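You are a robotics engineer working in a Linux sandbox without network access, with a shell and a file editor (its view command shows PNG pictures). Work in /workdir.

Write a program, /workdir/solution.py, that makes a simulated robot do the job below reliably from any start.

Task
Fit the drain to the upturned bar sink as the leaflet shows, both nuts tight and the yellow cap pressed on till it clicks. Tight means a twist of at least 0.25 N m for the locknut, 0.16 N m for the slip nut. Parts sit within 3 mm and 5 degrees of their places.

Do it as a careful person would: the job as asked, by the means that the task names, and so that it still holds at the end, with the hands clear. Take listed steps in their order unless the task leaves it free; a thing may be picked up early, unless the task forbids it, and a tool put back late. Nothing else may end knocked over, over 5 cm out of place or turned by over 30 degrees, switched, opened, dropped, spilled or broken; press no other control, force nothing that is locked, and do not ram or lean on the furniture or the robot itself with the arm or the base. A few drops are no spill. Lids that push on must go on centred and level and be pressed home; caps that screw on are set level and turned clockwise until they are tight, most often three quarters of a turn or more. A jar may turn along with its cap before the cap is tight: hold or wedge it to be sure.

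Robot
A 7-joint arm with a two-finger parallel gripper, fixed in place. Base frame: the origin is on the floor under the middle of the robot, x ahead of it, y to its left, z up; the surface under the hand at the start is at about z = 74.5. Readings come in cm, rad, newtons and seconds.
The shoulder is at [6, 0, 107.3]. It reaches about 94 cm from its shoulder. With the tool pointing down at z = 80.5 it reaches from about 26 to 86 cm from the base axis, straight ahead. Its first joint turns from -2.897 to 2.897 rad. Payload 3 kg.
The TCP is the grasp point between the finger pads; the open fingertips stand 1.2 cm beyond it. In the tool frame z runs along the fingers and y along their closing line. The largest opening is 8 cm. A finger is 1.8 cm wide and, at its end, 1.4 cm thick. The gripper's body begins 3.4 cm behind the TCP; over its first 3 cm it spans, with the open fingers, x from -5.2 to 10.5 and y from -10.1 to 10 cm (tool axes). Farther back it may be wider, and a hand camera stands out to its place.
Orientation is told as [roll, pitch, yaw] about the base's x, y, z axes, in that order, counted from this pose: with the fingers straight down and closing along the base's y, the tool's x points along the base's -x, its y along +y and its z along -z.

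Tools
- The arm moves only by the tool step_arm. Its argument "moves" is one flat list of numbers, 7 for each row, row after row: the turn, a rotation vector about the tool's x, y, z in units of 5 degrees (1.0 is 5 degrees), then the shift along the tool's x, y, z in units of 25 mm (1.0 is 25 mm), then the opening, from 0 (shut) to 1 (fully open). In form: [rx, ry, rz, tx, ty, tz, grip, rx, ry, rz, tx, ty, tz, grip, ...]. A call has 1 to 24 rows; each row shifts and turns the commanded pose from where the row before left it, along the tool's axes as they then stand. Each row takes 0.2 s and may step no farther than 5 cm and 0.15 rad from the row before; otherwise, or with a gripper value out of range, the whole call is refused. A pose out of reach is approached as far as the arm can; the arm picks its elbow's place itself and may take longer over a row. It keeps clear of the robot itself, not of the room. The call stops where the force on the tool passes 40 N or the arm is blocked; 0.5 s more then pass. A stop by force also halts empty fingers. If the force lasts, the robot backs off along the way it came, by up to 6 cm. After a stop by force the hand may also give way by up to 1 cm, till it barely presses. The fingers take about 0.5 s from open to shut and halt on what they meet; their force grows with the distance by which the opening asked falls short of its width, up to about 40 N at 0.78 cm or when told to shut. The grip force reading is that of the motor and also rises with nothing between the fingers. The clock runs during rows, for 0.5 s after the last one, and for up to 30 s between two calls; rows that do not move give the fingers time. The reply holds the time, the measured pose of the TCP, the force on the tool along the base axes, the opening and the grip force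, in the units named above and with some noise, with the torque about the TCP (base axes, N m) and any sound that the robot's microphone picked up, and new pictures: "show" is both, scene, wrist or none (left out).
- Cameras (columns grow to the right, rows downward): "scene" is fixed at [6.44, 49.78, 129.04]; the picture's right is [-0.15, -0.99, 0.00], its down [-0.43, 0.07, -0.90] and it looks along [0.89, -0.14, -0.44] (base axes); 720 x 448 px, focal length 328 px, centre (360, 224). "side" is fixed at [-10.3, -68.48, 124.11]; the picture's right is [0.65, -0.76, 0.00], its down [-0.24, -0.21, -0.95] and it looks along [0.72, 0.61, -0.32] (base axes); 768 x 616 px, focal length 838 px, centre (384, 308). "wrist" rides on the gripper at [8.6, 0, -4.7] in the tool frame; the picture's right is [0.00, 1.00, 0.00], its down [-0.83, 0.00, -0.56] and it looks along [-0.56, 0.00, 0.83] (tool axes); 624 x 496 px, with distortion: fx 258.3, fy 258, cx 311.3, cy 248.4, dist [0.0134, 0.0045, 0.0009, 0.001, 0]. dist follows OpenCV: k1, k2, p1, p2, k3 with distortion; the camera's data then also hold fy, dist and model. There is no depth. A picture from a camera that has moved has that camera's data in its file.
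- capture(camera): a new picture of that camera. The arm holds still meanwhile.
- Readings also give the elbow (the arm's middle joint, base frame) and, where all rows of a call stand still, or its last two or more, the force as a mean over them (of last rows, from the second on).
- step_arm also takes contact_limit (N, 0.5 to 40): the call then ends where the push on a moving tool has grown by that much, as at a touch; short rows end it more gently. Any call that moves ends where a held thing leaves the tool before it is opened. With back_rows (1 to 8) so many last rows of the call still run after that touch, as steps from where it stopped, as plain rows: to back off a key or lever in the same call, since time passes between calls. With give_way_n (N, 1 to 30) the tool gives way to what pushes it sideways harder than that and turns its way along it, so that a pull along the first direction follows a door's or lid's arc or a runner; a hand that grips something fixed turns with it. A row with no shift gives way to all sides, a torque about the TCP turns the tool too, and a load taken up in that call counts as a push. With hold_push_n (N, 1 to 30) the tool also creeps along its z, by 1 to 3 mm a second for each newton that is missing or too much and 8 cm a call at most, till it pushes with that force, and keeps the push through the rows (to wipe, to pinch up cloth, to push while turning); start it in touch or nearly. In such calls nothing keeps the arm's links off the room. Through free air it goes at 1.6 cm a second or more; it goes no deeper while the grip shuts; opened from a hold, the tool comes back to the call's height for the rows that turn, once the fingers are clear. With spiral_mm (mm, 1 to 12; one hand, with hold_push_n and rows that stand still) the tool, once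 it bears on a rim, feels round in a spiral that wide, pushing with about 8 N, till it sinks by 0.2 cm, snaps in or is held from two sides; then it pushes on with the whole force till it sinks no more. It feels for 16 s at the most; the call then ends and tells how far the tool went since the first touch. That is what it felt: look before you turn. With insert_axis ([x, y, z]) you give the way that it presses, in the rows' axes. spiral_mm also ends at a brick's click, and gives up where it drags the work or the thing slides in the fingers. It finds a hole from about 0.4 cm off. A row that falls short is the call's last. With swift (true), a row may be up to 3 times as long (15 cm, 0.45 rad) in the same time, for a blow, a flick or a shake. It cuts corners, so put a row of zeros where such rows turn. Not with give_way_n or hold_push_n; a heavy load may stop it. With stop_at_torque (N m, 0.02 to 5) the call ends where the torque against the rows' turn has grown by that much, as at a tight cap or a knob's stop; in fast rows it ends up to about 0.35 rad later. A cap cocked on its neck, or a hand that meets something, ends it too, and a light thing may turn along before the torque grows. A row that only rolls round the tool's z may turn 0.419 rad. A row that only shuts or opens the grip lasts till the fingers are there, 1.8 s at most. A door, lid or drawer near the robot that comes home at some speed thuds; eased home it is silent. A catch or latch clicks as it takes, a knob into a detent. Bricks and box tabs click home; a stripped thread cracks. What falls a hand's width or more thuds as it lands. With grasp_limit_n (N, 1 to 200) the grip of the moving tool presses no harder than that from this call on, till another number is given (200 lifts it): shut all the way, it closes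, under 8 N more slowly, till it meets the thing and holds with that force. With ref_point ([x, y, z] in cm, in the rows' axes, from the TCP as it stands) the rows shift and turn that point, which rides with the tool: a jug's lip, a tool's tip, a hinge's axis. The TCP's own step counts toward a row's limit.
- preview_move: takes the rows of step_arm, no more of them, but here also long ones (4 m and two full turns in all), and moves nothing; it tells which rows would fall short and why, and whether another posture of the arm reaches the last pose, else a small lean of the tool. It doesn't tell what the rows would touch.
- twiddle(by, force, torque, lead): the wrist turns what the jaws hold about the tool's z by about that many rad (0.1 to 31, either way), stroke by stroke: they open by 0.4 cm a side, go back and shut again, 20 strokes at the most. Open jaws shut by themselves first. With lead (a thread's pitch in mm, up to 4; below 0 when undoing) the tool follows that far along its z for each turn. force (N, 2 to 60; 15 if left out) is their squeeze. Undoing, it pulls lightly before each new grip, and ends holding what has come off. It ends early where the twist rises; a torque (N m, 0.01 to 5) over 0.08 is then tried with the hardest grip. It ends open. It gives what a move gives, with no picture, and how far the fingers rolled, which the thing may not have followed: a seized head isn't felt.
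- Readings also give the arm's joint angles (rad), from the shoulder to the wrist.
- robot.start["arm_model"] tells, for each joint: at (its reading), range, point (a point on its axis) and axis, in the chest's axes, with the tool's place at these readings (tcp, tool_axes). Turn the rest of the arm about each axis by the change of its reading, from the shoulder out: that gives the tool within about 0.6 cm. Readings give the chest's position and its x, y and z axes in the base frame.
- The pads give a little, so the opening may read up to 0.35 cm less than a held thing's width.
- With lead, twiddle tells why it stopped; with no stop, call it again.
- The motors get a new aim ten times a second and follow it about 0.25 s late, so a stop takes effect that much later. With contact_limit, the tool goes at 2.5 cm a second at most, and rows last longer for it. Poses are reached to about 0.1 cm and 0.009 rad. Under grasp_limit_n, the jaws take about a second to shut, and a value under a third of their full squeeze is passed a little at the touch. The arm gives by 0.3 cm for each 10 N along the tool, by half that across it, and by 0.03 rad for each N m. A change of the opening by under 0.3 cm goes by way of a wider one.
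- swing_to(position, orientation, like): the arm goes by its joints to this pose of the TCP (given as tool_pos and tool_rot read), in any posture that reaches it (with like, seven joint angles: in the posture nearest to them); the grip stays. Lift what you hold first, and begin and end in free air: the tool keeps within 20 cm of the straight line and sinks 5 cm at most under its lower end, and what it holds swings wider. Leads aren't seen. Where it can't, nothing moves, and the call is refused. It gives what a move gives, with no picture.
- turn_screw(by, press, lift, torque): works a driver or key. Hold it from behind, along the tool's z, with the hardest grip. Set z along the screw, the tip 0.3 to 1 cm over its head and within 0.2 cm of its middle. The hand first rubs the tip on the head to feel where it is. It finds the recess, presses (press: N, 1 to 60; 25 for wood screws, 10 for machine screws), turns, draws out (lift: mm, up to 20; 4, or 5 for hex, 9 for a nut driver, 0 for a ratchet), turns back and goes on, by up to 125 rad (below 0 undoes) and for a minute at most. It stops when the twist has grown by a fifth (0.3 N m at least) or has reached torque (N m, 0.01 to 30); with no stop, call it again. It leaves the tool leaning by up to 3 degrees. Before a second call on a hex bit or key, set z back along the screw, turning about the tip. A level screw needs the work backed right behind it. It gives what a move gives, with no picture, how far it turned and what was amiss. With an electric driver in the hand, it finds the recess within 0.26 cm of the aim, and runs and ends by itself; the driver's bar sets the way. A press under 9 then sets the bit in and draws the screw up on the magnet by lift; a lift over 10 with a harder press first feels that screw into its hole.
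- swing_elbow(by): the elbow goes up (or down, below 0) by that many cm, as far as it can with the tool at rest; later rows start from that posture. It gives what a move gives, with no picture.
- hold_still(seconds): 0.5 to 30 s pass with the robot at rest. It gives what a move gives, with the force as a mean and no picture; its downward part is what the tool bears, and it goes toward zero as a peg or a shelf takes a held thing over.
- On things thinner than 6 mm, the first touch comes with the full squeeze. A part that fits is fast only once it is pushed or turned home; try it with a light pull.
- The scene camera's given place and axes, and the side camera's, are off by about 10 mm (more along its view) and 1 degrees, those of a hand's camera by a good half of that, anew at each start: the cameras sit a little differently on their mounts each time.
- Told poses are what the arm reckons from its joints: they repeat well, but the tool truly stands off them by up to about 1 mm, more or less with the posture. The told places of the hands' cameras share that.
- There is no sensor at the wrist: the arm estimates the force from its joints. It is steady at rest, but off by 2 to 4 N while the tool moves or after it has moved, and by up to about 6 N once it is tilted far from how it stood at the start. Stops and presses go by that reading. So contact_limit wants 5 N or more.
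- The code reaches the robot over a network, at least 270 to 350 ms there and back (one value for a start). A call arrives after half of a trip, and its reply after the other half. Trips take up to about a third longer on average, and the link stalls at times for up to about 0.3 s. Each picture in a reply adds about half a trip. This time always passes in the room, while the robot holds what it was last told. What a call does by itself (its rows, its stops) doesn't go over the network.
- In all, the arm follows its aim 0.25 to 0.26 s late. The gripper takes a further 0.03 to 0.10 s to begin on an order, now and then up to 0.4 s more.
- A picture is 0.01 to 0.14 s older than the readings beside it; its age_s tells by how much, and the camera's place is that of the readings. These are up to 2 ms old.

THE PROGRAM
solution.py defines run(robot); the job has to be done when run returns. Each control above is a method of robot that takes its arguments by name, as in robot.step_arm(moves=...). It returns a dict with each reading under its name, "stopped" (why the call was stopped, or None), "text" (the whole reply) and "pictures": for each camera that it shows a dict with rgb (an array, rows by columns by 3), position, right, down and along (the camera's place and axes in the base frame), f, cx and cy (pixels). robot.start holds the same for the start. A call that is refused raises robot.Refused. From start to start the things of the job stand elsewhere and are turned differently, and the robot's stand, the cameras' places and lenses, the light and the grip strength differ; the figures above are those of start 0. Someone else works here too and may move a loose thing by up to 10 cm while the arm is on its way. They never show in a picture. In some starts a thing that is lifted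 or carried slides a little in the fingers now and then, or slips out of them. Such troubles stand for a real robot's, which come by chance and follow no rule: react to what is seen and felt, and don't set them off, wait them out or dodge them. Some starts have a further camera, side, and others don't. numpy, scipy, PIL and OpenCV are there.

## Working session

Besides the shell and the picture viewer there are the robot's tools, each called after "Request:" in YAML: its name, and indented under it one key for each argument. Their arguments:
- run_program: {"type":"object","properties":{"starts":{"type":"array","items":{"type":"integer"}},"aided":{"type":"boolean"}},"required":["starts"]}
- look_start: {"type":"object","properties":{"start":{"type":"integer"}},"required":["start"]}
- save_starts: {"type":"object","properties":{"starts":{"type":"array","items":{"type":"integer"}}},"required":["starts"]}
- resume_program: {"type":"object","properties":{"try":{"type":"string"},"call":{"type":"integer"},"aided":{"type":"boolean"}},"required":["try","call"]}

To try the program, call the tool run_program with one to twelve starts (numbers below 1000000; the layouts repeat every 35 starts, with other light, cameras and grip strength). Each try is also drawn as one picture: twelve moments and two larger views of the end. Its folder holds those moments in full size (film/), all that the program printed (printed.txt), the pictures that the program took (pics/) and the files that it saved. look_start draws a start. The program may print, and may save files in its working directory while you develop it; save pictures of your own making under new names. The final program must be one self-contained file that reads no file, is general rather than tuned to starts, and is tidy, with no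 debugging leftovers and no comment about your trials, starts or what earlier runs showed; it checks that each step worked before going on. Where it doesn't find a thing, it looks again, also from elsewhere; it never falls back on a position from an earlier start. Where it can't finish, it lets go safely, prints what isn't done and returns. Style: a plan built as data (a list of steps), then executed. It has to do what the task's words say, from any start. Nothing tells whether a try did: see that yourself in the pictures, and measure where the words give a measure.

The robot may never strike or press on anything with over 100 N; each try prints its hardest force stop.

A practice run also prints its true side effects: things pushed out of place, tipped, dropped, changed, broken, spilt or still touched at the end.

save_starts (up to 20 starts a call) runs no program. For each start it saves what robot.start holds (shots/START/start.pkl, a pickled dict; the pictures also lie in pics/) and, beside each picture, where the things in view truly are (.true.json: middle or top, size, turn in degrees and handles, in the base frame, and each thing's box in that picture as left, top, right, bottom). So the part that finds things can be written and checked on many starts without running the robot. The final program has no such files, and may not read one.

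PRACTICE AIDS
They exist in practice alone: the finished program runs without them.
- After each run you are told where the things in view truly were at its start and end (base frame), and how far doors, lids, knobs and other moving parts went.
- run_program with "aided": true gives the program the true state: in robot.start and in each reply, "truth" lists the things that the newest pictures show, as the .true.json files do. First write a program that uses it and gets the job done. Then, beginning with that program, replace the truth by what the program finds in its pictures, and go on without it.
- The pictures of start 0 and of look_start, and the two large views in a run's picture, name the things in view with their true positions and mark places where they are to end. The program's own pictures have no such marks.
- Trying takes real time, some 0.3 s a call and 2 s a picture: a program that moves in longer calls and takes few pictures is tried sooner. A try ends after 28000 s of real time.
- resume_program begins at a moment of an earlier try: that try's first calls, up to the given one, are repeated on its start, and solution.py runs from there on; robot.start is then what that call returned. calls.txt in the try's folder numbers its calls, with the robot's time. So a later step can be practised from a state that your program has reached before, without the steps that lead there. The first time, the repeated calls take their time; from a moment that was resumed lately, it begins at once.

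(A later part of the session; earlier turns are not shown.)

```bash
cd /workdir && cat src/g_find.py src/h_pilot.py src/i_scout.py
```

```text
# ---------------------------------------------------------------- finding things in pictures

def likeness(views, part, places, turns):
    """How like the part's colour the pictures are where it would be, for n poses; 0 to 1."""
    total, count = np.zeros(len(places)), np.zeros(len(places))
    core = circle(*part.core, part.core[0] / 2)[0]
    for view in views:
        some = view.sees(places + turns @ part.middle)
        points = core @ turns[some].transpose(0, 2, 1) + places[some, None]
        pixels = view.project(points)
        off = (((sample(view.hues, pixels) - part.tint[0]) / part.tint[1]) ** 2).sum(-1)
        free = view.shows(points, pixels)
        total[some] += (free / (1 + off ** 2)).sum(1)
        count[some] += free.sum(1)
    return total / np.maximum(count, 1)


def merit(views, part, places, turns, slack, spacing):
    """Edges and colour together, for n poses."""
    scores = np.zeros(len(places))
    for first in range(0, len(places), 3000):
        colour = likeness(views, part, places[first:first + 3000], turns[first:first + 3000])
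        some = first + np.flatnonzero(colour > 0.12)
        scores[some] = (support(views, part.shape, places[some], turns[some], slack, spacing)
                        * (0.4 + 0.6 * colour[some - first]))
    return scores


def peaks(places, scores, count, apart):
    """Indices of the best scores that lie apart."""
    scores, best = scores.copy(), []
    while len(best) < count and len(scores) and scores.max() > 0.03:
        best.append(scores.argmax())
        scores[np.linalg.norm(places - places[best[-1]], axis=1) < apart] = 0
    return best


def varied(part, pose, x):
    """The pose shifted by x[:3] and turned by x[3:], in the part's own axes and about its middle."""
    return pose.turned(pose.R @ x[3:], pose(part.middle)).shifted(pose.R @ x[:3])


def home_in(views, part, pose, spread, slacks=(4, 3, 2, 2, 1)):
    """Draw poses round the guess, and narrow down on the best of them."""
    random = np.random.default_rng(0)
    mean, root = np.zeros(6), np.diag(spread)
    for slack in slacks:
        x = mean + random.standard_normal((400, 6)) @ root.T
        x[0] = mean
        turns = pose.R @ Rotation.from_rotvec(x[:, 3:]).as_matrix()
        places = pose(part.middle + x[:, :3]) - turns @ part.middle
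        best = x[np.argsort(-merit(views, part, places, turns, slack, part.radius / 4))[:20]]
        mean = best[:8].mean(0)
        root = np.linalg.cholesky(np.cov(best.T) + np.diag((0.08 * np.array(spread)) ** 2 + 1e-9))
    return varied(part, pose, mean)


@dataclass(frozen=True)
class Fit:
    pose: Pose
    quality: float                       # the share of the edges found, less for a wrong colour
    evidence: float                      # edges found against edges missed


def fit(views, part, guess, spread=(0.3, 0.3, 0.3, 0.15, 0.15, 0.15), reaches=(4, 3, 2, 2, 2)):
    x, found = refine(views, lambda x: [(part.shape, varied(part, guess, x))], spread, reaches)
    pose = varied(part, guess, x)
    found = found * min(1, 0.3 + 1.2 * likeness(views, part, pose.p[None], pose.R[None])[0])
    return Fit(pose, found.sum() / (len(found) + 4), float((found - 0.4).sum()))


def upended(part, pose):
    return pose.turned(pose.R[:, 0] * math.pi, pose(part.middle))


def best_of(fits):
    return max(fits, key=lambda one: one.evidence)


def fit_widely(views, part, guesses):
    """The best fit near any of the guesses, with the part either way up."""
    swing = 0.4 / max(part.radius, part.height / 2)
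    spread = (0.4, 0.4, 0.3, swing, swing, 0.25 * part.flats)
    if not part.either_way_up:
        guesses = guesses + [upended(part, guess) for guess in guesses]
    found = best_of(fit(views, part, start) for guess in guesses
                    for start in (guess, home_in(views, part, guess, spread)))
    if part.either_way_up and found.pose.axis[2] < 0:
        return replace(found, pose=upended(part, found.pose))
    return found


def grounded(views, room, part, found):
    """The fit, corrected to lie flat on the ground if that agrees with the pictures."""
    up, middle = Z * np.sign(found.pose.axis[2]), found.pose(part.middle)
    height = room.ground(part.hull[:, :2] + middle[:2]).max() + part.height / 2
    if angle(found.pose.axis, up) > deg(8) or abs(middle[2] - height) > 0.8:
        return found
    level = align(found.pose.axis, up) @ found.pose.R
    guess = Pose(np.r_[middle[:2], height] - level @ part.middle, level)
    flat = fit(views, part, guess, (0.3, 0.3, 0.03, 0.002, 0.002, 0.1), (8, 5, 3, 2, 2))
    return flat if flat.quality > 0.85 * found.quality else found


def lowered(room, part, spots, attitude):
    """The height of the part's middle when it is let down, so turned, over each spot."""
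    hull = (part.hull - part.middle) @ attitude.T
    return (room.ground(spots[:, None] + hull[:, :2]) - hull[:, 2]).max(1)


def resting_poses(room, part, spots, attitude):
    """Places and turns of the part lying at the spots, flat or leaning on a step."""
    heights, turns = lowered(room, part, spots, attitude), np.tile(attitude, (len(spots), 1, 1))
    astride = np.flatnonzero(heights - room.ground(spots) > (heights - room.ground(spots)).min() + 0.2)
    if part.height < part.radius:
        for tilt, way in grid(np.radians([8, 15, 22, 29, 36, 43]), np.radians(np.arange(0, 360, 45))):
            leaning = turn(room.jig.R @ [math.cos(way), math.sin(way), 0] * tilt) @ attitude
            lower = lowered(room, part, spots[astride], leaning)
            better = lower < heights[astride]
            heights[astride[better]], turns[astride[better]] = lower[better], leaning
    return np.c_[spots, heights] - turns @ part.middle, turns


def attitudes(part, fallen):
    """How the part may lie: the right way up, or else on its head or its side."""
    if not fallen:
        return [turn(Z * deg(a)) for a in ((0, 20, 40) if part.flats else (0,))]
    sides = [turn(Z * deg(a)) @ turn(X * math.pi / 2) for a in range(0, 180, 15)]
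    return ([] if part.either_way_up else [turn(X * math.pi)]) + ([] if part.thin else sides)


def candidates(views, room, part, spots):
    """Fits of the part at the most likely of the spots, best first."""
    for other, pose in room.parts.items():
        if other is not part:
            spots = spots[np.linalg.norm(spots - pose(other.middle)[:2], axis=1) > other.radius + 0.5]
    fits = []
    for fallen in (False, True):
        poses = [resting_poses(room, part, spots, attitude) for attitude in attitudes(part, fallen)]
        if poses and not any(one.quality > 0.65 and one.evidence > 40 for one in fits):
            places, turns = (np.concatenate(column) for column in zip(*poses))
            scores = merit(views, part, places, turns, 3, part.radius / 4)
            fits += [fit_widely(views, part, [Pose(places[k], turns[k])])
                     for k in peaks(places + turns @ part.middle, scores, 3, 2.5)]
    return sorted((one for one in fits if one.quality > 0.42), key=lambda one: -one.evidence)


def spot_sink(view):
    """The best fit of the sink in its jig to one picture, or None."""
    spots = grid(np.arange(-10, 95, 0.7), np.arange(-90, 90, 0.7), [SINK])
    level = np.tile(np.eye(3), (len(spots), 1, 1))
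    grey = likeness([view], SINK_IN_JIG, spots, level) > 0.5
    spots, level = spots[grey], level[grey]
    spots = spots[peaks(spots, support([view], MARKINGS_ROUND, spots, level, 2, 0.6), 25, 1.0)]
    if not len(spots):
        return None
    yaws = np.array([turn(Z * deg(a)) for a in range(0, 360, 4)])
    places, turns = np.repeat(spots, len(yaws), 0), np.tile(yaws, (len(spots), 1, 1))
    best = merit([view], SINK_IN_JIG, places, turns, 3, 0.8).argmax()
    return fit([view], SINK_IN_JIG, Pose(places[best], turns[best]), (0.5, 0.5, 0.5, 0.005, 0.005, 0.05))


def calibrate(views, trim, guess):
    """Find the sink, and how the camera truly sits (trim), from pictures all round the drain."""
    marks = np.vstack([np.array(MARKINGS.lines)[:, 0], Z * 4])
    seen = [view.project(home_in([view], BARE_SINK, guess, (1.0, 1.0, 0.7, 0.01, 0.01, 0.03),
                                 (12, 8, 6, 4, 3, 2, 1))(marks)) for view in views]

    def scene(x):
        trim[:] = x[4:]
        return [(BARE_SINK.shape, guess.turned(Z * x[3], guess.p).shifted(x[:3]))]

    def misfit(x):
        points = scene(x)[0][1](marks)
        return np.r_[np.ravel([view.project(points) - pixels for view, pixels in zip(views, seen)]) / 2, x / spread]

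    spread = np.array([1.5, 1.5, 1.0, 0.05, 0.5, 0.5, 0.5, 0.01, 0.01, 0.01])
    rough = least_squares(misfit, np.zeros(10), loss="cauchy", f_scale=2.0, x_scale=spread).x
    x, found = refine(views, lambda x: scene(rough + x), spread, (6, 4, 3, 3, 2, 2, 2))
    return Fit(scene(rough + x)[0][1], found.mean(), float((found - 0.45).sum()))


# ---------------------------------------------------------------- moving about and looking

class Pilot:
    """Finds the hand a clear way through the room, and drives it."""

    def __init__(self, arm):
        self.arm, self.chain = arm, arm.chain
        self.room = None

    def posture(self, tool):
        """Joint angles that reach the pose with the wrist at ease and the forearm clear of the room; or None."""
        q = self.chain.solve(tool, 0.15)
        at_ease = q is not None and q[3] < 2.8 and (q[5] > 0.5 or q[5] > -0.15 and abs(q[4]) < 1.2)
        return q if at_ease and self.room.gap(self.chain.links(q)) > 6.5 else None

    def body(self):
        """Points on the hand and on what it holds, in the tool's frame."""
        points = hand_points(self.arm.width)
        return np.vstack([points, self.arm.hold(self.arm.held.hull)]) if self.arm.held else points

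    def raised(self, pose, height):
        """The pose lifted to a height, and drawn in as far as it takes; with its joint angles."""
        for inward in (0, 2, 4, 7, 10):
            lifted = pose.at_height(max(height, pose.p[2]))
            lifted = lifted.shifted(inward * unit((self.chain.shoulder - pose.p) * [1, 1, 0]))
            q = self.chain.solve(lifted, 0.05)
            if q is not None:
                return lifted, q
        return None

    def sweep(self, a, qa, b, qb):
        """Poses and joint angles from a to b, evenly in the joints."""
        off_a, off_b = self.chain.forward(qa)[0].inverse @ a, self.chain.forward(qb)[0].inverse @ b
        twist = rotvec(off_a.R.T @ off_b.R)
        poses, postures, last = [a], [qa], None
        for share in np.linspace(0, 1, math.ceil(np.abs(qb - qa).sum() / 0.02) + 2):
            q = qa + share * (qb - qa)
            off = Pose(off_a.p + share * (off_b.p - off_a.p), off_a.R @ turn(share * twist))
            pose = self.chain.forward(q)[0] @ off
            if len(poses[-1].towards(pose)) > 1:
                poses.append(last[0])
                postures.append(last[1])
            last = pose, q
        return poses + [b], postures + [qb]

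    def route(self, goal):
        """The lowest clear way: up, across and down."""
        body, here, ways = self.body(), self.arm.pose, []
        enough = min(2.0, self.room.gap(here(body)) - 0.2, self.room.gap(goal(body)) - 0.2) if self.room else 0
        for height in (0, 88, 94, 100, 106, 112):
            start, end = self.raised(here, height), self.raised(goal, height)
            if start and end:
                across, postures = self.sweep(*start, *end)
                path = here.towards(start[0]) + across + [end[0]] + end[0].towards(goal)
                if not self.room:
                    return path
                fine = [pose for a, b in zip([here] + path, path) for pose in a.towards(b, 2.0, 0.1)]
                gap = min(self.room.gap(np.vstack([pose(body) for pose in fine])),
                          self.room.gap(np.vstack([self.chain.links(q) for q in postures])) - 4.5)
                if gap >= enough:
                    return path
                ways.append((gap, path))
        gap, path = max(ways, key=lambda way: way[0], default=(-1, None))
        if gap < min(0.5, enough):
            raise Setback("there is no clear way for the hand")
        return path

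    def travel(self, goal):
        for _ in range(2):
            self.arm.follow(self.route(goal), all_the_way=False)
            if norm(self.arm.pose.p - goal.p) < 0.6 and norm(rotvec(self.arm.pose.R.T @ goal.R)) < 0.04:
                return
            self.untangle()
        raise Setback("the arm fell short")

    def untangle(self):
        """Go up high and take a plain posture there, with all joints far from their ends."""
        arm = self.arm
        heading = turn(Z * self.chain.bearing(arm.pose.p))
        plain = Pose(self.chain.shoulder + heading @ [50, 0, 14], heading @ DOWN)
        for goal in (arm.pose.shifted(Z * 8), Pose(plain.p, arm.pose.R)):
            arm.follow(arm.pose.towards(goal), all_the_way=False)
        arm.read(arm.robot.swing_to(position=plain.p.tolist(),
                                    orientation=Rotation.from_matrix(plain.R @ DOWN).as_euler("xyz").tolist(),
                                    like=self.chain.solve(plain).tolist()))


class Eye:
    """Takes the wrist camera to where it sees a place."""

    def __init__(self, pilot):
        self.pilot, self.arm = pilot, pilot.arm
        self.mount = self.arm.pose.inverse @ camera_pose(self.arm.robot.start["pictures"]["wrist"])
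        self.trim = np.zeros(6)

    def shoot(self):
        picture = self.arm.robot.capture(camera="wrist")["pictures"]["wrist"]
        return View(picture, camera_pose(picture) @ self.mount.inverse, self.arm.width, self.trim, self.pilot.room)

    def vantage(self, target, distance, yaw, tilt, off):
        """The tool's pose that shows the target at off from the picture's middle, and the ray to it."""
        attitude = turn(Z * (self.arm.chain.bearing(target) + deg(yaw))) @ DOWN @ turn(Y * deg(tilt))
        ray = attitude @ self.mount.R @ unit([*off, 1])
        return Pose(target - distance * ray - attitude @ self.mount.p, attitude), ray

    def usable(self, tool, target, but=None):
        room, eye = self.pilot.room, tool(self.mount.p)
        sight = np.linspace(target + (7.0 if room.on_axis(target) else 3.5) * unit(eye - target), eye, 14)
        return (room.gap(tool(hand_points(8))) > 2.5 and room.gap(sight, but) > 0.8
                and self.pilot.posture(tool) is not None)

    def look_at(self, target, distance, slant=deg(15), earlier=(), but=None):
        """A picture of the target, from about that slant and from elsewhere than the earlier views."""
        options = []
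        for yaw, tilt, farther in grid(range(-105, 200, 30), (-15, 0, 17, 34, 50), (0, 0.3, 0.7)):
            for off in ((0, 0), (0.45, -0.1), (-0.45, -0.1), (0, -0.45), (0, 0.35)):
                tool, ray = self.vantage(target, distance * (1 + farther), yaw, tilt, off)
                apart = min([angle(ray, target - view.eye.p) for view in earlier] + [deg(35) + slant / 2])
                cost = (0.15 * norm(rotvec(self.arm.pose.R.T @ tool.R)) + abs(angle(ray, -Z) - slant)
                        + 0.4 * norm(off) + 1.2 * farther - 2.5 * apart)
                options.append((cost, tool))
        for _, tool in sorted(options, key=lambda option: option[0]):
            if self.usable(tool, target, but):
                self.pilot.travel(tool)
                return self.shoot()
        raise Setback("the camera cannot be brought to see the place")


CALIBRATION = ((24, 0, 0, (0.3, 0)), (14, 0, 34, (-0.4, 0)), (14, -90, 0, (0, 0.2)), (22, -90, 34, (0.4, -0.3)),
               (15, 0, -15, (0, 0)), (14, 90, 0, (0.3, -0.3)), (22, 90, 34, (-0.4, -0.3)),
               (20, 180, 0, (-0.3, 0.1)), (14, 180, 45, (0, 0)))      # distance, yaw, tilt, off
SURVEY = ((2, 28), (-15, 32), (-21, 12), (-21, -12), (-14, -32), (6, -29))
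WIDER_SURVEY = ((18, -36), (19, -15), (18, 4), (0, 0), (8, 22), (-2, 42), (-26, 36), (-28, 0),
                (-26, -36), (-4, -44), (-4, -18))


class Scout:
    """Keeps track of where the sink and the parts are."""

    def __init__(self, eye):
        self.eye, self.pilot = eye, eye.pilot
        self.sink = None
        self.fitted = {}                 # part -> its pose on the drain, in the sink's frame

    @property
    def room(self):
        return self.pilot.room

    def find_sink(self):
        """Look round from high up, then go all round the drain."""
        self.pilot.room = None
        chain = self.pilot.chain
        for reach, bearing in ((40, 25), (40, -15), (40, 65), (55, 5), (55, 45), (40, -55), (40, 100)):
            heading = turn(Z * deg(bearing))
            self.pilot.travel(Pose(chain.shoulder + heading @ [reach, 0, 11], heading @ DOWN))
            rough = spot_sink(self.eye.shoot())
            if rough and rough.quality > 0.6 and rough.evidence > 120:
                break
        else:
            raise Setback("the sink is not to be seen")
        self.settle_on(rough.pose)
        views, drain = [], self.sink(3 * Z)
        for vantage in CALIBRATION:
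            tool = self.eye.vantage(drain, *vantage)[0]
            if self.eye.usable(tool, drain + Z):
                self.pilot.travel(tool)
                views.append(self.eye.shoot())
        found = calibrate(views, self.eye.trim, self.sink) if len(views) > 3 else None
        if not found or found.quality < 0.6:
            self.eye.trim[:] = 0
            raise Setback("the sink could not be measured")
        self.settle_on(found.pose)

    def settle_on(self, sink):
        self.sink = Pose(sink.p, align(sink.axis, Z) @ sink.R).at_height(SINK)
        self.pilot.room = Room(self.sink.at_height(0))

    def sink_in(self, view):
        """The sink's pose as this picture has it, by its pads and label."""
        look = replace(BARE_SINK, shape=Shape(lines=MARKINGS.lines, solids=((0, 2.6, 0, self.room.stack - SINK),)))
        if WASHER not in self.fitted:
            look = replace(look, shape=Shape(BARE_DRAIN.rims[:2], BARE_DRAIN.walls[:1], MARKINGS.lines, BARE_DRAIN.solids))
        spread = (0.3, 0.3, 0.1, 0.001, 0.001, 0.03)
        found = fit([view], look, self.sink, spread, (8, 5, 3, 2, 2))
        if found.quality < 0.6:
            rough = home_in([view], look, self.sink, (1.0, 1.0, 0.05, 0, 0, 0.06), (12, 8, 6, 4, 2, 1))
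            found = best_of([found, fit([view], look, rough, spread)])
        if found.quality < 0.4:
            raise Setback("the sink is not where it was")
        self.sink = found.pose.at_height(SINK)
        return found.pose

    def survey(self, places, distance=32):
        views = []
        for place in places:
            try:
                views.append(self.eye.look_at(np.r_[place, self.room.ground(place)], distance, slant=0))
            except Setback as setback:
                print("Could not look at one place:", setback)
        return views

    def in_jig(self, places):
        return self.room.jig(np.c_[places, np.zeros(len(places))])[:, :2]

    def everywhere(self):
        return self.in_jig(grid(np.arange(-34, 28, 0.6), np.arange(-50, 50, 0.6)))

    def find_parts(self):
        """Note where the parts lie; those not seen now are searched for when they are wanted."""
        views = self.survey(self.in_jig(SURVEY))
        for part in PARTS:
            for found in candidates(views, self.room, part, self.everywhere())[:1]:
                self.room.parts[part] = found.pose

    def inspect(self, part, guess):
        """The part's pose from two close views about the guess, or None if it is not there."""
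        on_drain, guesses, views = self.room.on_axis(guess(part.middle)), [guess], []
        if on_drain:
            heights = np.arange(SEATS[part].rest, SEATS[part].entry + 0.5, 1.2)
            guesses += [Pose(self.sink.at_height(z).p, guess.R) for z in heights]
        if part not in self.fitted:
            self.room.parts[part] = guess
        for _ in range(2):
            view = self.eye.look_at(guess(part.middle), 15 + part.height / 2, deg(45 if on_drain else 15), views, part)
            if on_drain:
                view.screen = (DRAIN_AND_PIPE if TAILPIECE in self.fitted else BARE_DRAIN), self.sink_in(view).p
            views.append(view)
            found = fit_widely(views, part, guesses)
            if fit([view], part, found.pose, (0.05,) * 3 + (0.02,) * 3).quality < 0.45:
                return None
            guesses = [guess, found.pose]
        if not on_drain:
            found = grounded(views, self.room, part, found)
            self.recheck_neighbours(views, part)
        self.room.parts[part] = found.pose
        return found.pose

    def recheck_neighbours(self, views, part):
        """Follow up other parts close by that have been moved."""
        here = self.room.parts[part].p
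        for other, pose in list(self.room.parts.items()):
            if other is not part and norm(pose.p - here) < 14 and fit(views, other, pose).quality < 0.3:
                for found in candidates(views, self.room, other, self.around(pose.p))[:1]:
                    if found.quality > 0.55:
                        self.room.parts[other] = found.pose

    @staticmethod
    def around(point):
        return point[:2] + grid(*[np.arange(-15, 15, 0.6)] * 2)

    def locate(self, part):
        """The part's pose: where it was last seen, or else near by, or else anywhere."""
        last = self.room.parts.get(part)
        pose = self.inspect(part, last) if last else None
        rounds = [(self.in_jig(SURVEY), 32, self.everywhere()), (self.in_jig(WIDER_SURVEY), 30, self.everywhere())]
        if last:
            aside = self.in_jig(np.array([[0, 6], [0, -6]])) - self.room.jig.p[:2]
            rounds.insert(0, (last.p[:2] + aside, 28, self.around(last.p)))
        for places, distance, spots in rounds:
            if pose:
                break
            self.room.parts.pop(part, None)
            for found in candidates(self.survey(places, distance), self.room, part, spots)[:3]:
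                pose = pose or self.inspect(part, found.pose)
        pose = pose or self.inspect(part, self.sink.at_height(SEATS[part].rest))
        if not pose:
            self.room.parts.pop(part, None)
            raise Failure(f"the {part.name} is nowhere to be seen")
        return pose
```

```bash
cd /workdir && cat src/j_hand.py
```

```text
# ---------------------------------------------------------------- taking and laying down

WALL = 2.58                              # from the gasket's middle to that of its wall
SLANTS = (0, 12, -12, 24, -24, 36, 48, -36, 60, -48, 72, 84, -60, -72, -84, *range(96, 265, 12))


@dataclass(frozen=True)
class Grasp:
    """A part between the fingers: its pose in the tool's frame has its y along the closing line."""
    tool: Pose
    hold: Pose
    opening: float
    slant: float                         # of the tool against the part's axis, in degrees
    shallow: bool                        # the fingertips stand on what the part lies on


class Hand:
    """Chooses grasps, takes parts up and lays them down."""

    def __init__(self, eye):
        self.eye, self.pilot, self.arm = eye, eye.pilot, eye.arm

    @property
    def room(self):
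        return self.pilot.room

    def grasp_at(self, part, pose, yaw, slant, side):
        """The deepest grasp from this direction, with its cost; or None."""
        pose = pose @ Pose(np.zeros(3), turn(Z * deg(yaw)))
        pinch = Pose(np.array([0, side, part.pinch]), DOWN @ turn(Y * deg(slant)))
        for spare in (0.8,) if side else (2.2, 1.2, 0.7):
            opening = min(8.0, part.width + spare)
            fingers = np.vstack([*finger_points(opening), *finger_points(part.width)])
            for depth in np.arange(part.depth, -0.16, -0.08):
                grip = pinch.back(TIP - depth)
                tool = pose @ grip
                if self.room.gap(tool(fingers), part) > (-0.06 if part.thin else 0.1):
                    break
            else:
                continue
            beside = min(1.0, self.room.gap(tool.back(1.0)(fingers), part))
            above = min(self.room.gap(tool.back(d)(hand_points(opening)), part) for d in (2.5, 5))
            body = min(1.5, above, self.room.gap(tool(HAND), part))
            if body > 0.5:
                cost = (4 * (part.depth - depth) - beside - body - 0.3 * spare
                        + 0.12 * norm(rotvec(self.arm.pose.R.T @ tool.R)))
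                return cost, Grasp(tool, grip.inverse, opening, slant, part.thin and depth < 0.35)
        return None

    def tilt_left(self, part, slant):
        """How near to upright a part that is held at this slant can be laid on flat ground, in degrees."""
        hold = Pose(Z * part.pinch, DOWN @ turn(Y * deg(slant))).back(TIP - min(part.depth, 0.8)).inverse
        for tilt in sorted(range(-180, 180, 12), key=abs):
            tool = Pose(np.zeros(3), turn(Y * deg(tilt)) @ hold.R.T)
            if tool.axis[2] < -0.1 and tool(HAND)[:, 2].min() > tool(hold(part.hull))[:, 2].min() + 0.6:
                return tilt
        return 180

    def choose(self, part, pose, slants=SLANTS):
        """The best grasp that the arm reaches, straight if it can be; or None."""
        sides = (-WALL, WALL) if part is GASKET else (0,)
        for slant in sorted(slants, key=lambda slant: abs(self.tilt_left(part, slant))):
            options = [self.grasp_at(part, pose, yaw, slant, side)
                       for yaw in range(0, 360, 60 if part.flats else 15) for side in sides
                       if (pose.R @ turn(Z * deg(yaw)) @ DOWN @ turn(Y * deg(slant)))[2, 2] < -0.3]
            for _, grasp in sorted(filter(None, options), key=lambda option: option[0]):
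                if all(self.pilot.posture(grasp.tool.back(d)) is not None for d in (-0.5, 5)):
                    return grasp
        return None

    def is_handy(self, part, pose):
        """Whether the part, alone there, can be taken straight even when the tailpiece stands on the drain."""
        with self.room.supposing(without=PARTS, stack=SEATS[CAP].entry):
            return self.choose(part, pose, slants=(0,)) is not None

    def way_to(self, part, pose):
        """The best grasp, and the neighbour that has to go first to make room for it; each may be None."""
        others = {other: place for other, place in self.room.parts.items()
                  if other is not part and not other.thin and norm(place.p - pose.p) < 20}
        for slants in ((0,), SLANTS):
            for other in (None, *sorted(others, key=lambda other: norm(others[other].p - pose.p))):
                with self.room.supposing(without=[other]):
                    grasp = self.choose(part, pose, slants)
                if grasp and (not other or self.choose(other, others[other], slants)):
                    return grasp, other
        return None, None

    def take(self, part, grasp):
        """Go to the part, see that it is still there, grip it and lift it a little."""
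        arm = self.arm
        self.pilot.travel(grasp.tool.back(5))
        arm.grip(grasp.opening, rest=1)
        seen = fit([self.eye.shoot()], part, grasp.tool @ grasp.hold,
                   (0.2, 0.2, 0.04, 0.015, 0.015, 0.03), (8, 5, 3, 2, 2))
        if seen.quality < 0.4:
            raise Setback(f"the {part.name} is no longer where it was seen")
        goal = grasp.tool.shifted(seen.pose(part.middle) - (grasp.tool @ grasp.hold)(part.middle))
        hold = goal.inverse @ seen.pose
        arm.settle(goal.back(TIP + 0.4 - hold(part.hull)[:, 2].min()))
        self.descend(goal, grasp.shallow)
        hold = arm.pose.inverse @ seen.pose
        if part is GASKET and grasp.shallow:
            arm.nudge(0.05 * goal.axis)
            arm.grip(0.4, part.force, rest=4)
        else:
            arm.grip(0, part.force, rest=5)
        if not part.width - 0.35 < arm.width < part.width + 0.8:
            arm.grip(grasp.opening)
            raise Setback(f"the fingers missed the {part.name}")
        arm.held, arm.hold = part, Pose(hold.p * [1, 0, 1] + grasp.hold.p * Y, hold.R)
        del self.room.parts[part]

    def descend(self, goal, to_touch):
        """Creep down along the tool, to the goal or to the ground just under it."""
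        for _ in range(3):
            touched = self.arm.feel(goal.back(-0.25 if to_touch else 0))
            left = (goal.p - self.arm.pose.p) @ goal.axis
            if not touched or left < 0.2:
                return
        raise Setback("the fingers met something on their way down")

    def lift(self, height=4.0):
        self.arm.go(self.arm.pose.shifted(Z * 0.8), step=0.4)
        self.arm.go(self.arm.pose.shifted(Z * (height - 0.8)), step=1.6)

    def measure(self, view):
        """See how the part now sits in the fingers."""
        arm, part = self.arm, self.arm.held
        guess, spread = view.tool @ arm.hold, (0.2, 0.04, 0.12, 0.01, 0.03, 0.01)
        if part is GASKET:
            spread = (0.3, 0.15, 0.2, 0.1, 0.1, 0.01)
        found = fit([view], part, guess, spread, (8, 5, 3, 2, 2))
        if found.quality < 0.7:
            rough = home_in([view], part, guess, (0.4, 0.05, 0.4, spread[3], 0.15, 0), (10, 7, 5, 3, 2, 1))
            found = best_of([found, fit([view], part, rough, spread)])
        if found.quality < 0.35 or arm.width < part.width - 0.35:
            raise Setback(f"the {part.name} is not in the fingers as it should be")
        arm.hold = view.tool.inverse @ found.pose

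    def holding_at(self, foot, tilt=0, margin=0.5):
        """Tool poses in reach that have the held part there, the least turn of the wrist first."""
        poses = [Pose(foot, turn(Z * deg(yaw)) @ turn(Y * deg(tilt))) @ self.arm.hold.inverse for yaw in range(0, 360, 15)]
        for tool in sorted(poses, key=lambda tool: norm(rotvec(self.arm.pose.R.T @ tool.R))):
            if self.room.gap(tool(HAND)) > margin and all(self.pilot.posture(tool.shifted(Z * up)) is not None for up in (0, 5)):
                yield tool

    def free_spots(self, part, for_grasp=None):
        """Level places near the jig with room round them, the nearest and easiest first."""
        spots = self.room.jig(grid(np.arange(-20, 11, 2.0), np.arange(-28, 29, 2.0), [0]))
        spots[:, 2] = self.room.ground(spots[:, :2])
        rim = self.room.ground(spots[:, None, :2] + circle(part.radius + 1.5, 0, 0.7)[0][:, :2])
        spots = spots[(rim == spots[:, 2:]).all(1) & (spots[:, 2] < PEG)]
        crowding = np.maximum(8 - self.room.gaps(spots + Z * 8), 0)
        for other, pose in self.room.parts.items():
            crowding += np.maximum(11 - np.linalg.norm(spots - pose(other.middle), axis=1), 0)
        for point in (for_grasp.tool.back(d).p for d in (0, 6, 12)) if for_grasp else ():
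            crowding += np.maximum(14 - np.linalg.norm(spots - point, axis=1), 0)
        reach = np.linalg.norm((spots - self.arm.chain.shoulder)[:, :2], axis=1)
        cost = (np.linalg.norm(spots - self.arm.pose.p, axis=1) + 8 * crowding
                + 3 * np.maximum(reach - 68, 0) + 3 * np.maximum(42 - reach, 0))
        return spots[np.argsort(cost)]

    def lay_down(self, for_grasp=None):
        """Lay the held part on a free spot, as upright as the hand allows, and out of that grasp's way."""
        arm, part = self.arm, self.arm.held
        slant = math.degrees(math.atan2(arm.hold.axis[0], -arm.hold.axis[2]))
        first = self.tilt_left(part, slant)
        for tilt in (first, first + math.copysign(12, slant), first + math.copysign(24, slant)):
            lowest = (part.hull @ turn(Y * deg(tilt)).T)[:, 2].min()
            for spot in self.free_spots(part, for_grasp)[:40]:
                for tool in self.holding_at(spot - Z * lowest, tilt) if self.is_handy(part, Pose(spot)) else ():
                    self.pilot.travel(tool.shifted(Z * 4))
                    self.measure(self.eye.shoot())
                    points = np.vstack([arm.hold(part.hull), *finger_points(arm.width)])
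                    drop = arm.pose(points)[:, 2].min() - spot[2]
                    goal = arm.pose.shifted(-Z * drop)
                    arm.go(goal.shifted(Z * 0.6), step=1.5)
                    arm.feel(goal.shifted(-Z * 0.15))
                    return self.let_go()
        raise Failure(f"there is no place to lay the {part.name} down")

    def lean_gasket(self):
        """Shift the barely held gasket onto a step, where it leans and can be taken deeply."""
        arm, room = self.arm, self.room
        middle = (arm.pose @ arm.hold).p
        steps = [(u + 3.9 * math.cos(a), v + 3.9 * math.sin(a), PEG + 0.15)
                 for u, v in PEGS[:1] for a in np.radians(np.arange(30, 211, 5))]
        steps += [(u, v, BOARD) for u in (-14.9, 14.9) for v in range(-28, 29, 2) if abs(v) > 17]
        steps += [(u, v, BOARD) for u in range(-10, 11, 2) for v in (-32.4, 32.4)]
        places = room.jig(np.array(steps))
        sideways = np.abs((places - middle) @ arm.pose.R[:, 1])
        cost = np.linalg.norm(places - middle, axis=1) + sideways / 4 - 3 * np.minimum(room.gaps(places + 5 * Z), 4)
        goal = arm.pose.shifted(places[cost.argmin()] - middle)
        arm.go(arm.pose.shifted(Z * 0.4), step=0.2)
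        if norm(goal.p - arm.pose.p) < 4.5:
            arm.go(goal.at_height(arm.pose.p[2]), step=1.0)
            arm.go(goal.shifted(-Z * 0.25), step=0.25)
        else:
            self.lift(2.0)
            self.pilot.travel(goal.shifted(Z * 2.0))
            arm.feel(goal)
        self.let_go()

    def let_go(self, back=5.0):
        """Open the fingers, and draw them away."""
        arm, part = self.arm, self.arm.held
        self.room.parts[part] = arm.pose @ arm.hold
        arm.grip(1.6 if part is GASKET else min(8.0, arm.width + 1.8), rest=3)
        arm.held = None
        arm.go(arm.pose.back(1.5), step=0.75)
        arm.go(arm.pose.back(back - 1.5), step=2.5)
        arm.grip(8.0, rest=0)
```

```bash
cd /workdir && cat src/k_job.py
```

```text
# ---------------------------------------------------------------- the job

class Job:
    """The steps of the leaflet.  Each checks its result, and raises Setback if it is amiss."""

    def __init__(self, robot):
        self.arm = Arm(robot)
        self.pilot = Pilot(self.arm)
        self.eye = Eye(self.pilot)
        self.scout = Scout(self.eye)
        self.hand = Hand(self.eye)
        self.clicks_before_cap = 0

    @property
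    def room(self):
        return self.pilot.room

    def find_sink(self):
        self.scout.find_sink()

    def find_parts(self):
        self.scout.find_parts()

    def take(self, part, pose):
        """Take the part and return the grasp; or None, after laying aside a neighbour that was in the way."""
        grasp, neighbour = self.hand.way_to(part, pose)
        if not grasp:
            raise Setback(f"the {part.name} lies where the hand cannot take it")
        if not neighbour:
            self.hand.take(part, grasp)
            return grasp
        its_grasp = self.hand.choose(neighbour, self.scout.locate(neighbour))
        if its_grasp:
            self.hand.take(neighbour, its_grasp)
            self.hand.lift()
            self.hand.lay_down(for_grasp=grasp)
        return None

    def bring_near(self, part):
        """Lay a part where it can still be taken straight when the tailpiece stands on the drain."""
        for _ in range(3):
            pose = self.room.parts.get(part) or self.scout.locate(part)
            if self.hand.is_handy(part, pose if pose.axis[2] > 0 else upended(part, pose)):
                return
            pose = self.scout.locate(part)
            if self.hand.way_to(part, pose)[0] and self.take(part, pose):
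                self.hand.lift()
                self.hand.lay_down()

    def is_seated(self, part, pose):
        seat = SEATS[part]
        return (norm((pose(part.middle) - self.scout.sink.p)[:2]) < seat.off
                and pose.p[2] < seat.rest + seat.play and angle(pose.axis, Z) < seat.tilt)

    def put_on(self, part):
        """Fetch the part, straighten it out on the way if need be, and set it on the drain."""
        self.scout.fitted.pop(part, None)
        for _ in range(8):
            pose = self.scout.locate(part)
            if self.is_seated(part, pose):
                return self.note_fitted(part, pose)
            grasp = self.take(part, pose)
            if not grasp:
                continue
            if part is GASKET and grasp.shallow and pose.p[2] < SINK - 1:
                self.hand.lean_gasket()
                continue
            self.hand.lift(4.0 + (self.room.stack - pose.p[2] if self.room.on_axis(pose.p) else 0))
            self.hand.measure(self.eye.shoot())
            if grasp.slant:
                self.hand.lay_down()
            else:
                self.set_on(part)
        raise Setback(f"the {part.name} does not come to sit in its place")

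    def note_fitted(self, part, pose):
        del self.room.parts[part]
        self.scout.fitted[part] = self.scout.sink.inverse @ pose
        self.room.stack = max(self.room.stack, pose.p[2] + part.height)

    def aim(self, view, part):
        """The point on the drain's axis, or on top of the part there, that the held part goes onto."""
        view.blank((view.tool @ self.arm.hold)(part.hull))
        sink, under = self.scout.sink_in(view), SEATS[part].on
        if not under:
            return sink(Z * (DRAIN - SINK))
        guess = sink @ self.scout.fitted[under]
        found = fit([view], under, guess, (0.1, 0.1, 0.03, 0.02, 0.02, 0.01), (6, 4, 3, 2, 2))
        if found.quality < 0.3:
            raise Undone(under)
        return found.pose(Z * under.height)

    def set_on(self, part):
        """Line the held part up over the drain, lower it till it sits and let it go."""
        arm, seat = self.arm, SEATS[part]
        self.clicks_before_cap = arm.clicks
        hover = next(self.hand.holding_at(self.scout.sink.at_height(seat.entry + 3).p), None)
        if not hover:
            raise Setback("the hand cannot get over the drain")
        self.pilot.travel(hover)
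        for _ in range(4):
            view = self.eye.shoot()
            self.hand.measure(view)
            target, held = self.aim(view, part), view.tool @ arm.hold
            nominal = seat.entry if seat.on else DRAIN
            level = Pose(np.r_[target[:2], nominal], align(held.axis, Z) @ held.R) @ arm.hold.inverse
            if norm(level.p + 3 * Z - view.tool.p) > 0.6 or angle(held.axis, Z) > deg(4):
                arm.settle(level.shifted(3 * Z))
                continue
            arm.settle(level.shifted(Z * 0.7))
            for _ in range(3):
                arm.feel(level.shifted(Z * (seat.let_go - seat.entry - (0 if part is SLIP_NUT else 0.4))))
                if (arm.pose @ arm.hold).p[2] < seat.let_go + seat.play:
                    self.hand.let_go(back=max(5.0, seat.entry + 4 - arm.pose.p[2]))
                    self.room.parts[part] = Pose(np.r_[target[:2], seat.rest], (level @ arm.hold).R)
                    return
            arm.go(level.shifted(3 * Z), step=1.0)
        raise Setback(f"the {part.name} does not go on")

    def over_drain(self, height, attitudes):
        """Bring the open hand over the drain, in the first of the attitudes that it can take there."""
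        for attitude in sorted(attitudes, key=lambda attitude: norm(rotvec(self.arm.pose.R.T @ attitude))):
            tool = Pose(self.scout.sink.at_height(height).p, attitude)
            if all(self.pilot.posture(tool.shifted(Z * up)) is not None for up in (0, 5)):
                self.pilot.travel(tool.at_height(self.room.stack + 4))
                return Pose(self.scout.sink_in(self.eye.shoot()).at_height(height).p, attitude)
        raise Setback("the hand cannot get over the drain")

    def look_again(self, part):
        """The pose of a part that was put on."""
        pose = self.scout.inspect(part, self.scout.sink @ self.scout.fitted[part])
        if not pose or not self.is_seated(part, pose):
            raise Undone(part)
        self.note_fitted(part, pose)
        return pose

    def push_down(self, part):
        """Push a ring that hangs on the thread down to its seat, with the tips of the open fingers."""
        pose = self.scout.sink @ self.scout.fitted[part]
        for _ in range(4):
            if pose.p[2] < SEATS[part].rest + 0.2 and angle(pose.axis, Z) < deg(4):
                return
            high = math.atan2(pose.axis[1], pose.axis[0])
            tool = self.over_drain(SEATS[part].rest + part.height + TIP,
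                                   [turn(Z * (high + deg(a))) @ DOWN for a in (90, -90)])
            self.arm.grip(5.05)
            self.arm.settle(tool.at_height(DRAIN + TIP))
            for _ in range(2):
                self.arm.feel(tool.back(-0.1))
            self.arm.go(self.arm.pose.shifted(Z * 0.5))
            self.arm.grip(8.0)
            self.arm.go(tool.at_height(DRAIN + 4))
            pose = self.look_again(part)
        raise Setback(f"the {part.name} does not go down")

    def tighten_locknut(self):
        """Turn it down by its flats until it resists, and see that it is down."""
        arm, pose = self.arm, self.scout.sink @ self.scout.fitted[LOCKNUT]
        level = align(pose.axis, Z) @ pose.R
        tool = self.over_drain(pose.p[2] + 1.45, [level @ turn(Z * deg(a)) @ DOWN for a in range(0, 360, 60)])
        arm.settle(tool.at_height(DRAIN + TIP))
        self.hand.descend(tool, to_touch=False)
        for _ in range(9):
            reply = arm.read(arm.robot.twiddle(by=math.tau, force=15, torque=0.55, lead=2.0))
            arm.opening = min(8.0, arm.width)
            if "rose to the torque" in reply["text"]:
                break
            arm.go(Pose(tool.at_height(max(arm.pose.p[2], LOCKNUT_HOME + 1.45)).p, align(arm.pose.axis, -Z) @ arm.pose.R))
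        arm.grip(8.0)
        arm.go(arm.pose.at_height(DRAIN + 4), step=2.0)
        pose = self.look_again(LOCKNUT)
        if "rose to the torque" not in reply["text"] or pose.p[2] > LOCKNUT_HOME + 0.2:
            raise Setback("the locknut is not down and tight")

    def beside_slip_nut(self, heading):
        """The pose in which the fingers hold the slip nut from the side, pointing that way."""
        middle = self.scout.sink.at_height(SEATS[SLIP_NUT].rest + 0.55).p
        return Pose(middle, turn(Z * (heading + math.pi)) @ DOWN @ turn(Y * deg(70))).back(0.5)

    def stroke(self):
        """The longest clockwise arc of poses in which the hand can go round the slip nut."""
        ahead, arcs = self.arm.chain.bearing(self.scout.sink.p), []
        for first in (100, -22):
            arcs.append([])
            for heading in range(first, first - 79, -6):
                pose = self.beside_slip_nut(ahead + deg(heading))
                if all(self.pilot.posture(pose.back(d)) is not None and self.room.gap(pose.back(d)(HAND)) > 0.2
                       for d in (0, 7)):
                    arcs[-1].append(pose)
                else:
                    arcs.append([])
        arc = max(arcs, key=len)
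        if len(arc) < 5:
            raise Setback("the hand cannot get beside the slip nut")
        return arc

    def regrip_slip_nut(self, arc):
        """Go back with open fingers, and grip one step into the arc, where the joints' friction has turned."""
        self.arm.grip(6.6, rest=1)
        self.arm.follow(self.arm.pose.towards(arc[0]) + arc[:2])
        self.arm.grip(0, 25, rest=3)
        if abs(self.arm.width - SLIP_NUT.width) > 0.35:
            raise Setback("the fingers missed the slip nut")

    def tighten_slip_nut(self):
        """Turn it from the side, stroke by stroke, until it resists three times running."""
        arm, arc, firm = self.arm, self.stroke(), 0
        self.pilot.travel(arc[0].back(7))
        arm.grip(6.6, rest=1)
        if arm.follow(arm.pose.towards(arc[0], 0.5), contact_limit=9):
            raise Setback("the fingers met something beside the slip nut")
        for _ in range(300 // (len(arc) - 2)):
            self.regrip_slip_nut(arc)
            if firm == 3:
                arm.follow(arc[2:7])     # a stop by torque draws the hand back, so the last stroke has none
                break
            firm = firm + 1 if arm.follow(arc[2:9] if firm else arc[2:], stop_at_torque=0.27) else 0
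        else:
            firm = 0
        arm.grip(6.6)
        arm.go(arm.pose.back(7), step=2.0)
        arm.grip(8.0, rest=0)
        if self.look_again(SLIP_NUT).p[2] > SLIP_NUT_HOME + 0.17 or not firm:
            raise Setback("the slip nut is not down and tight")

    def press_cap(self):
        """Press on its middle with the shut fingertips until it clicks."""
        arm, top = self.arm, (self.scout.sink @ self.scout.fitted[CAP])(Z * CAP.height)
        if arm.clicks == self.clicks_before_cap:
            tool = self.over_drain(top[2] + TIP, [turn(Z * deg(a)) @ DOWN for a in range(0, 360, 30)])
            tool = Pose(top + Z * TIP, tool.R)
            arm.grip(0, 10)
            arm.settle(tool.back(0.7))
            arm.feel(tool.back(-0.3))
            for _ in range(12):
                if arm.clicks > self.clicks_before_cap or arm.reply["ft_force"][2] > 30:
                    break
                arm.nudge(-Z * 0.1, rest=1)
            arm.go(tool.back(4), step=2.0)
            arm.grip(8.0)
            self.look_again(CAP)
        if arm.clicks == self.clicks_before_cap:
            raise Setback("the cap did not click")

    def stand_clear(self):
        bearing = self.arm.chain.bearing(self.arm.pose.p)
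        heading = turn(Z * bearing)
        self.pilot.travel(Pose(self.arm.chain.shoulder + heading @ [42, 0, 8], heading @ DOWN))

    def recover(self):
        """After a setback: draw the hand out, and lay down what it still holds."""
        arm = self.arm
        if not self.room:
            return
        with suppress(Setback):
            arm.nudge(rest=3)
        if arm.held and arm.width < arm.held.width - 0.35:
            lost = arm.pose @ arm.hold
            spot = lost.p[:2]
            rest = SEATS[arm.held].rest if self.room.on_axis(lost.p) else self.room.ground(spot)
            self.room.parts[arm.held] = Pose(np.r_[spot, rest], align(lost.axis, Z) @ lost.R)
            arm.held = None
        for _ in range(5):
            if self.room.gap(arm.pose(self.pilot.body())) > 2.0:
                break
            arm.go(arm.pose.shifted(Z * 2) if arm.held else arm.pose.back(2), step=1.0)
        if arm.held:
            self.hand.lay_down()
        arm.grip(8.0, rest=0)


PLAN = [
    ("find the sink", Job.find_sink),
    ("find the parts", Job.find_parts),
    ("have the slip nut within reach", Job.bring_near, SLIP_NUT),
    ("have the cap within reach", Job.bring_near, CAP),
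    ("put the rubber gasket on", Job.put_on, GASKET),
    ("have the gasket lie flat", Job.push_down, GASKET),
    ("put the friction ring on", Job.put_on, FRICTION_RING),
    ("have the friction ring lie flat", Job.push_down, FRICTION_RING),
    ("put the locknut on", Job.put_on, LOCKNUT),
    ("tighten the locknut", Job.tighten_locknut),
    ("put the flanged washer on", Job.put_on, WASHER),
    ("stand the tailpiece on", Job.put_on, TAILPIECE),
    ("put the slip nut on", Job.put_on, SLIP_NUT),
    ("tighten the slip nut", Job.tighten_slip_nut),
    ("put the cap on", Job.put_on, CAP),
    ("press the cap till it clicks", Job.press_cap),
    ("take the hand clear", Job.stand_clear),
]
TRIES = 8                                # for each step


def run(robot):
    job, step, setbacks = Job(robot), 0, [0] * len(PLAN)
    troubled = False
    try:
        while step < len(PLAN):
            title, action, *arguments = PLAN[step]
            try:
                if troubled:
                    job.recover()
                troubled = False
                action(job, *arguments)
                print("Done:", title)
                step += 1
            except (Setback, robot.Refused) as setback:
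                print(f"Setback ({title}): {setback}")
                troubled = True
                setbacks[step] += 1
                if setbacks[step] >= TRIES:
                    raise Failure(str(setback))
                if isinstance(setback, Undone):
                    step = [entry[1:] for entry in PLAN].index((Job.put_on, setback.part))
    except Failure as failure:
        print("Giving up:", failure)
        for ending in (job.recover, job.stand_clear):
            try:
                ending()
            except (Setback, Failure, robot.Refused) as setback:
                print("While letting go:", setback)
        print("Not done:", "; ".join(entry[0] for entry in PLAN[step:]))
```

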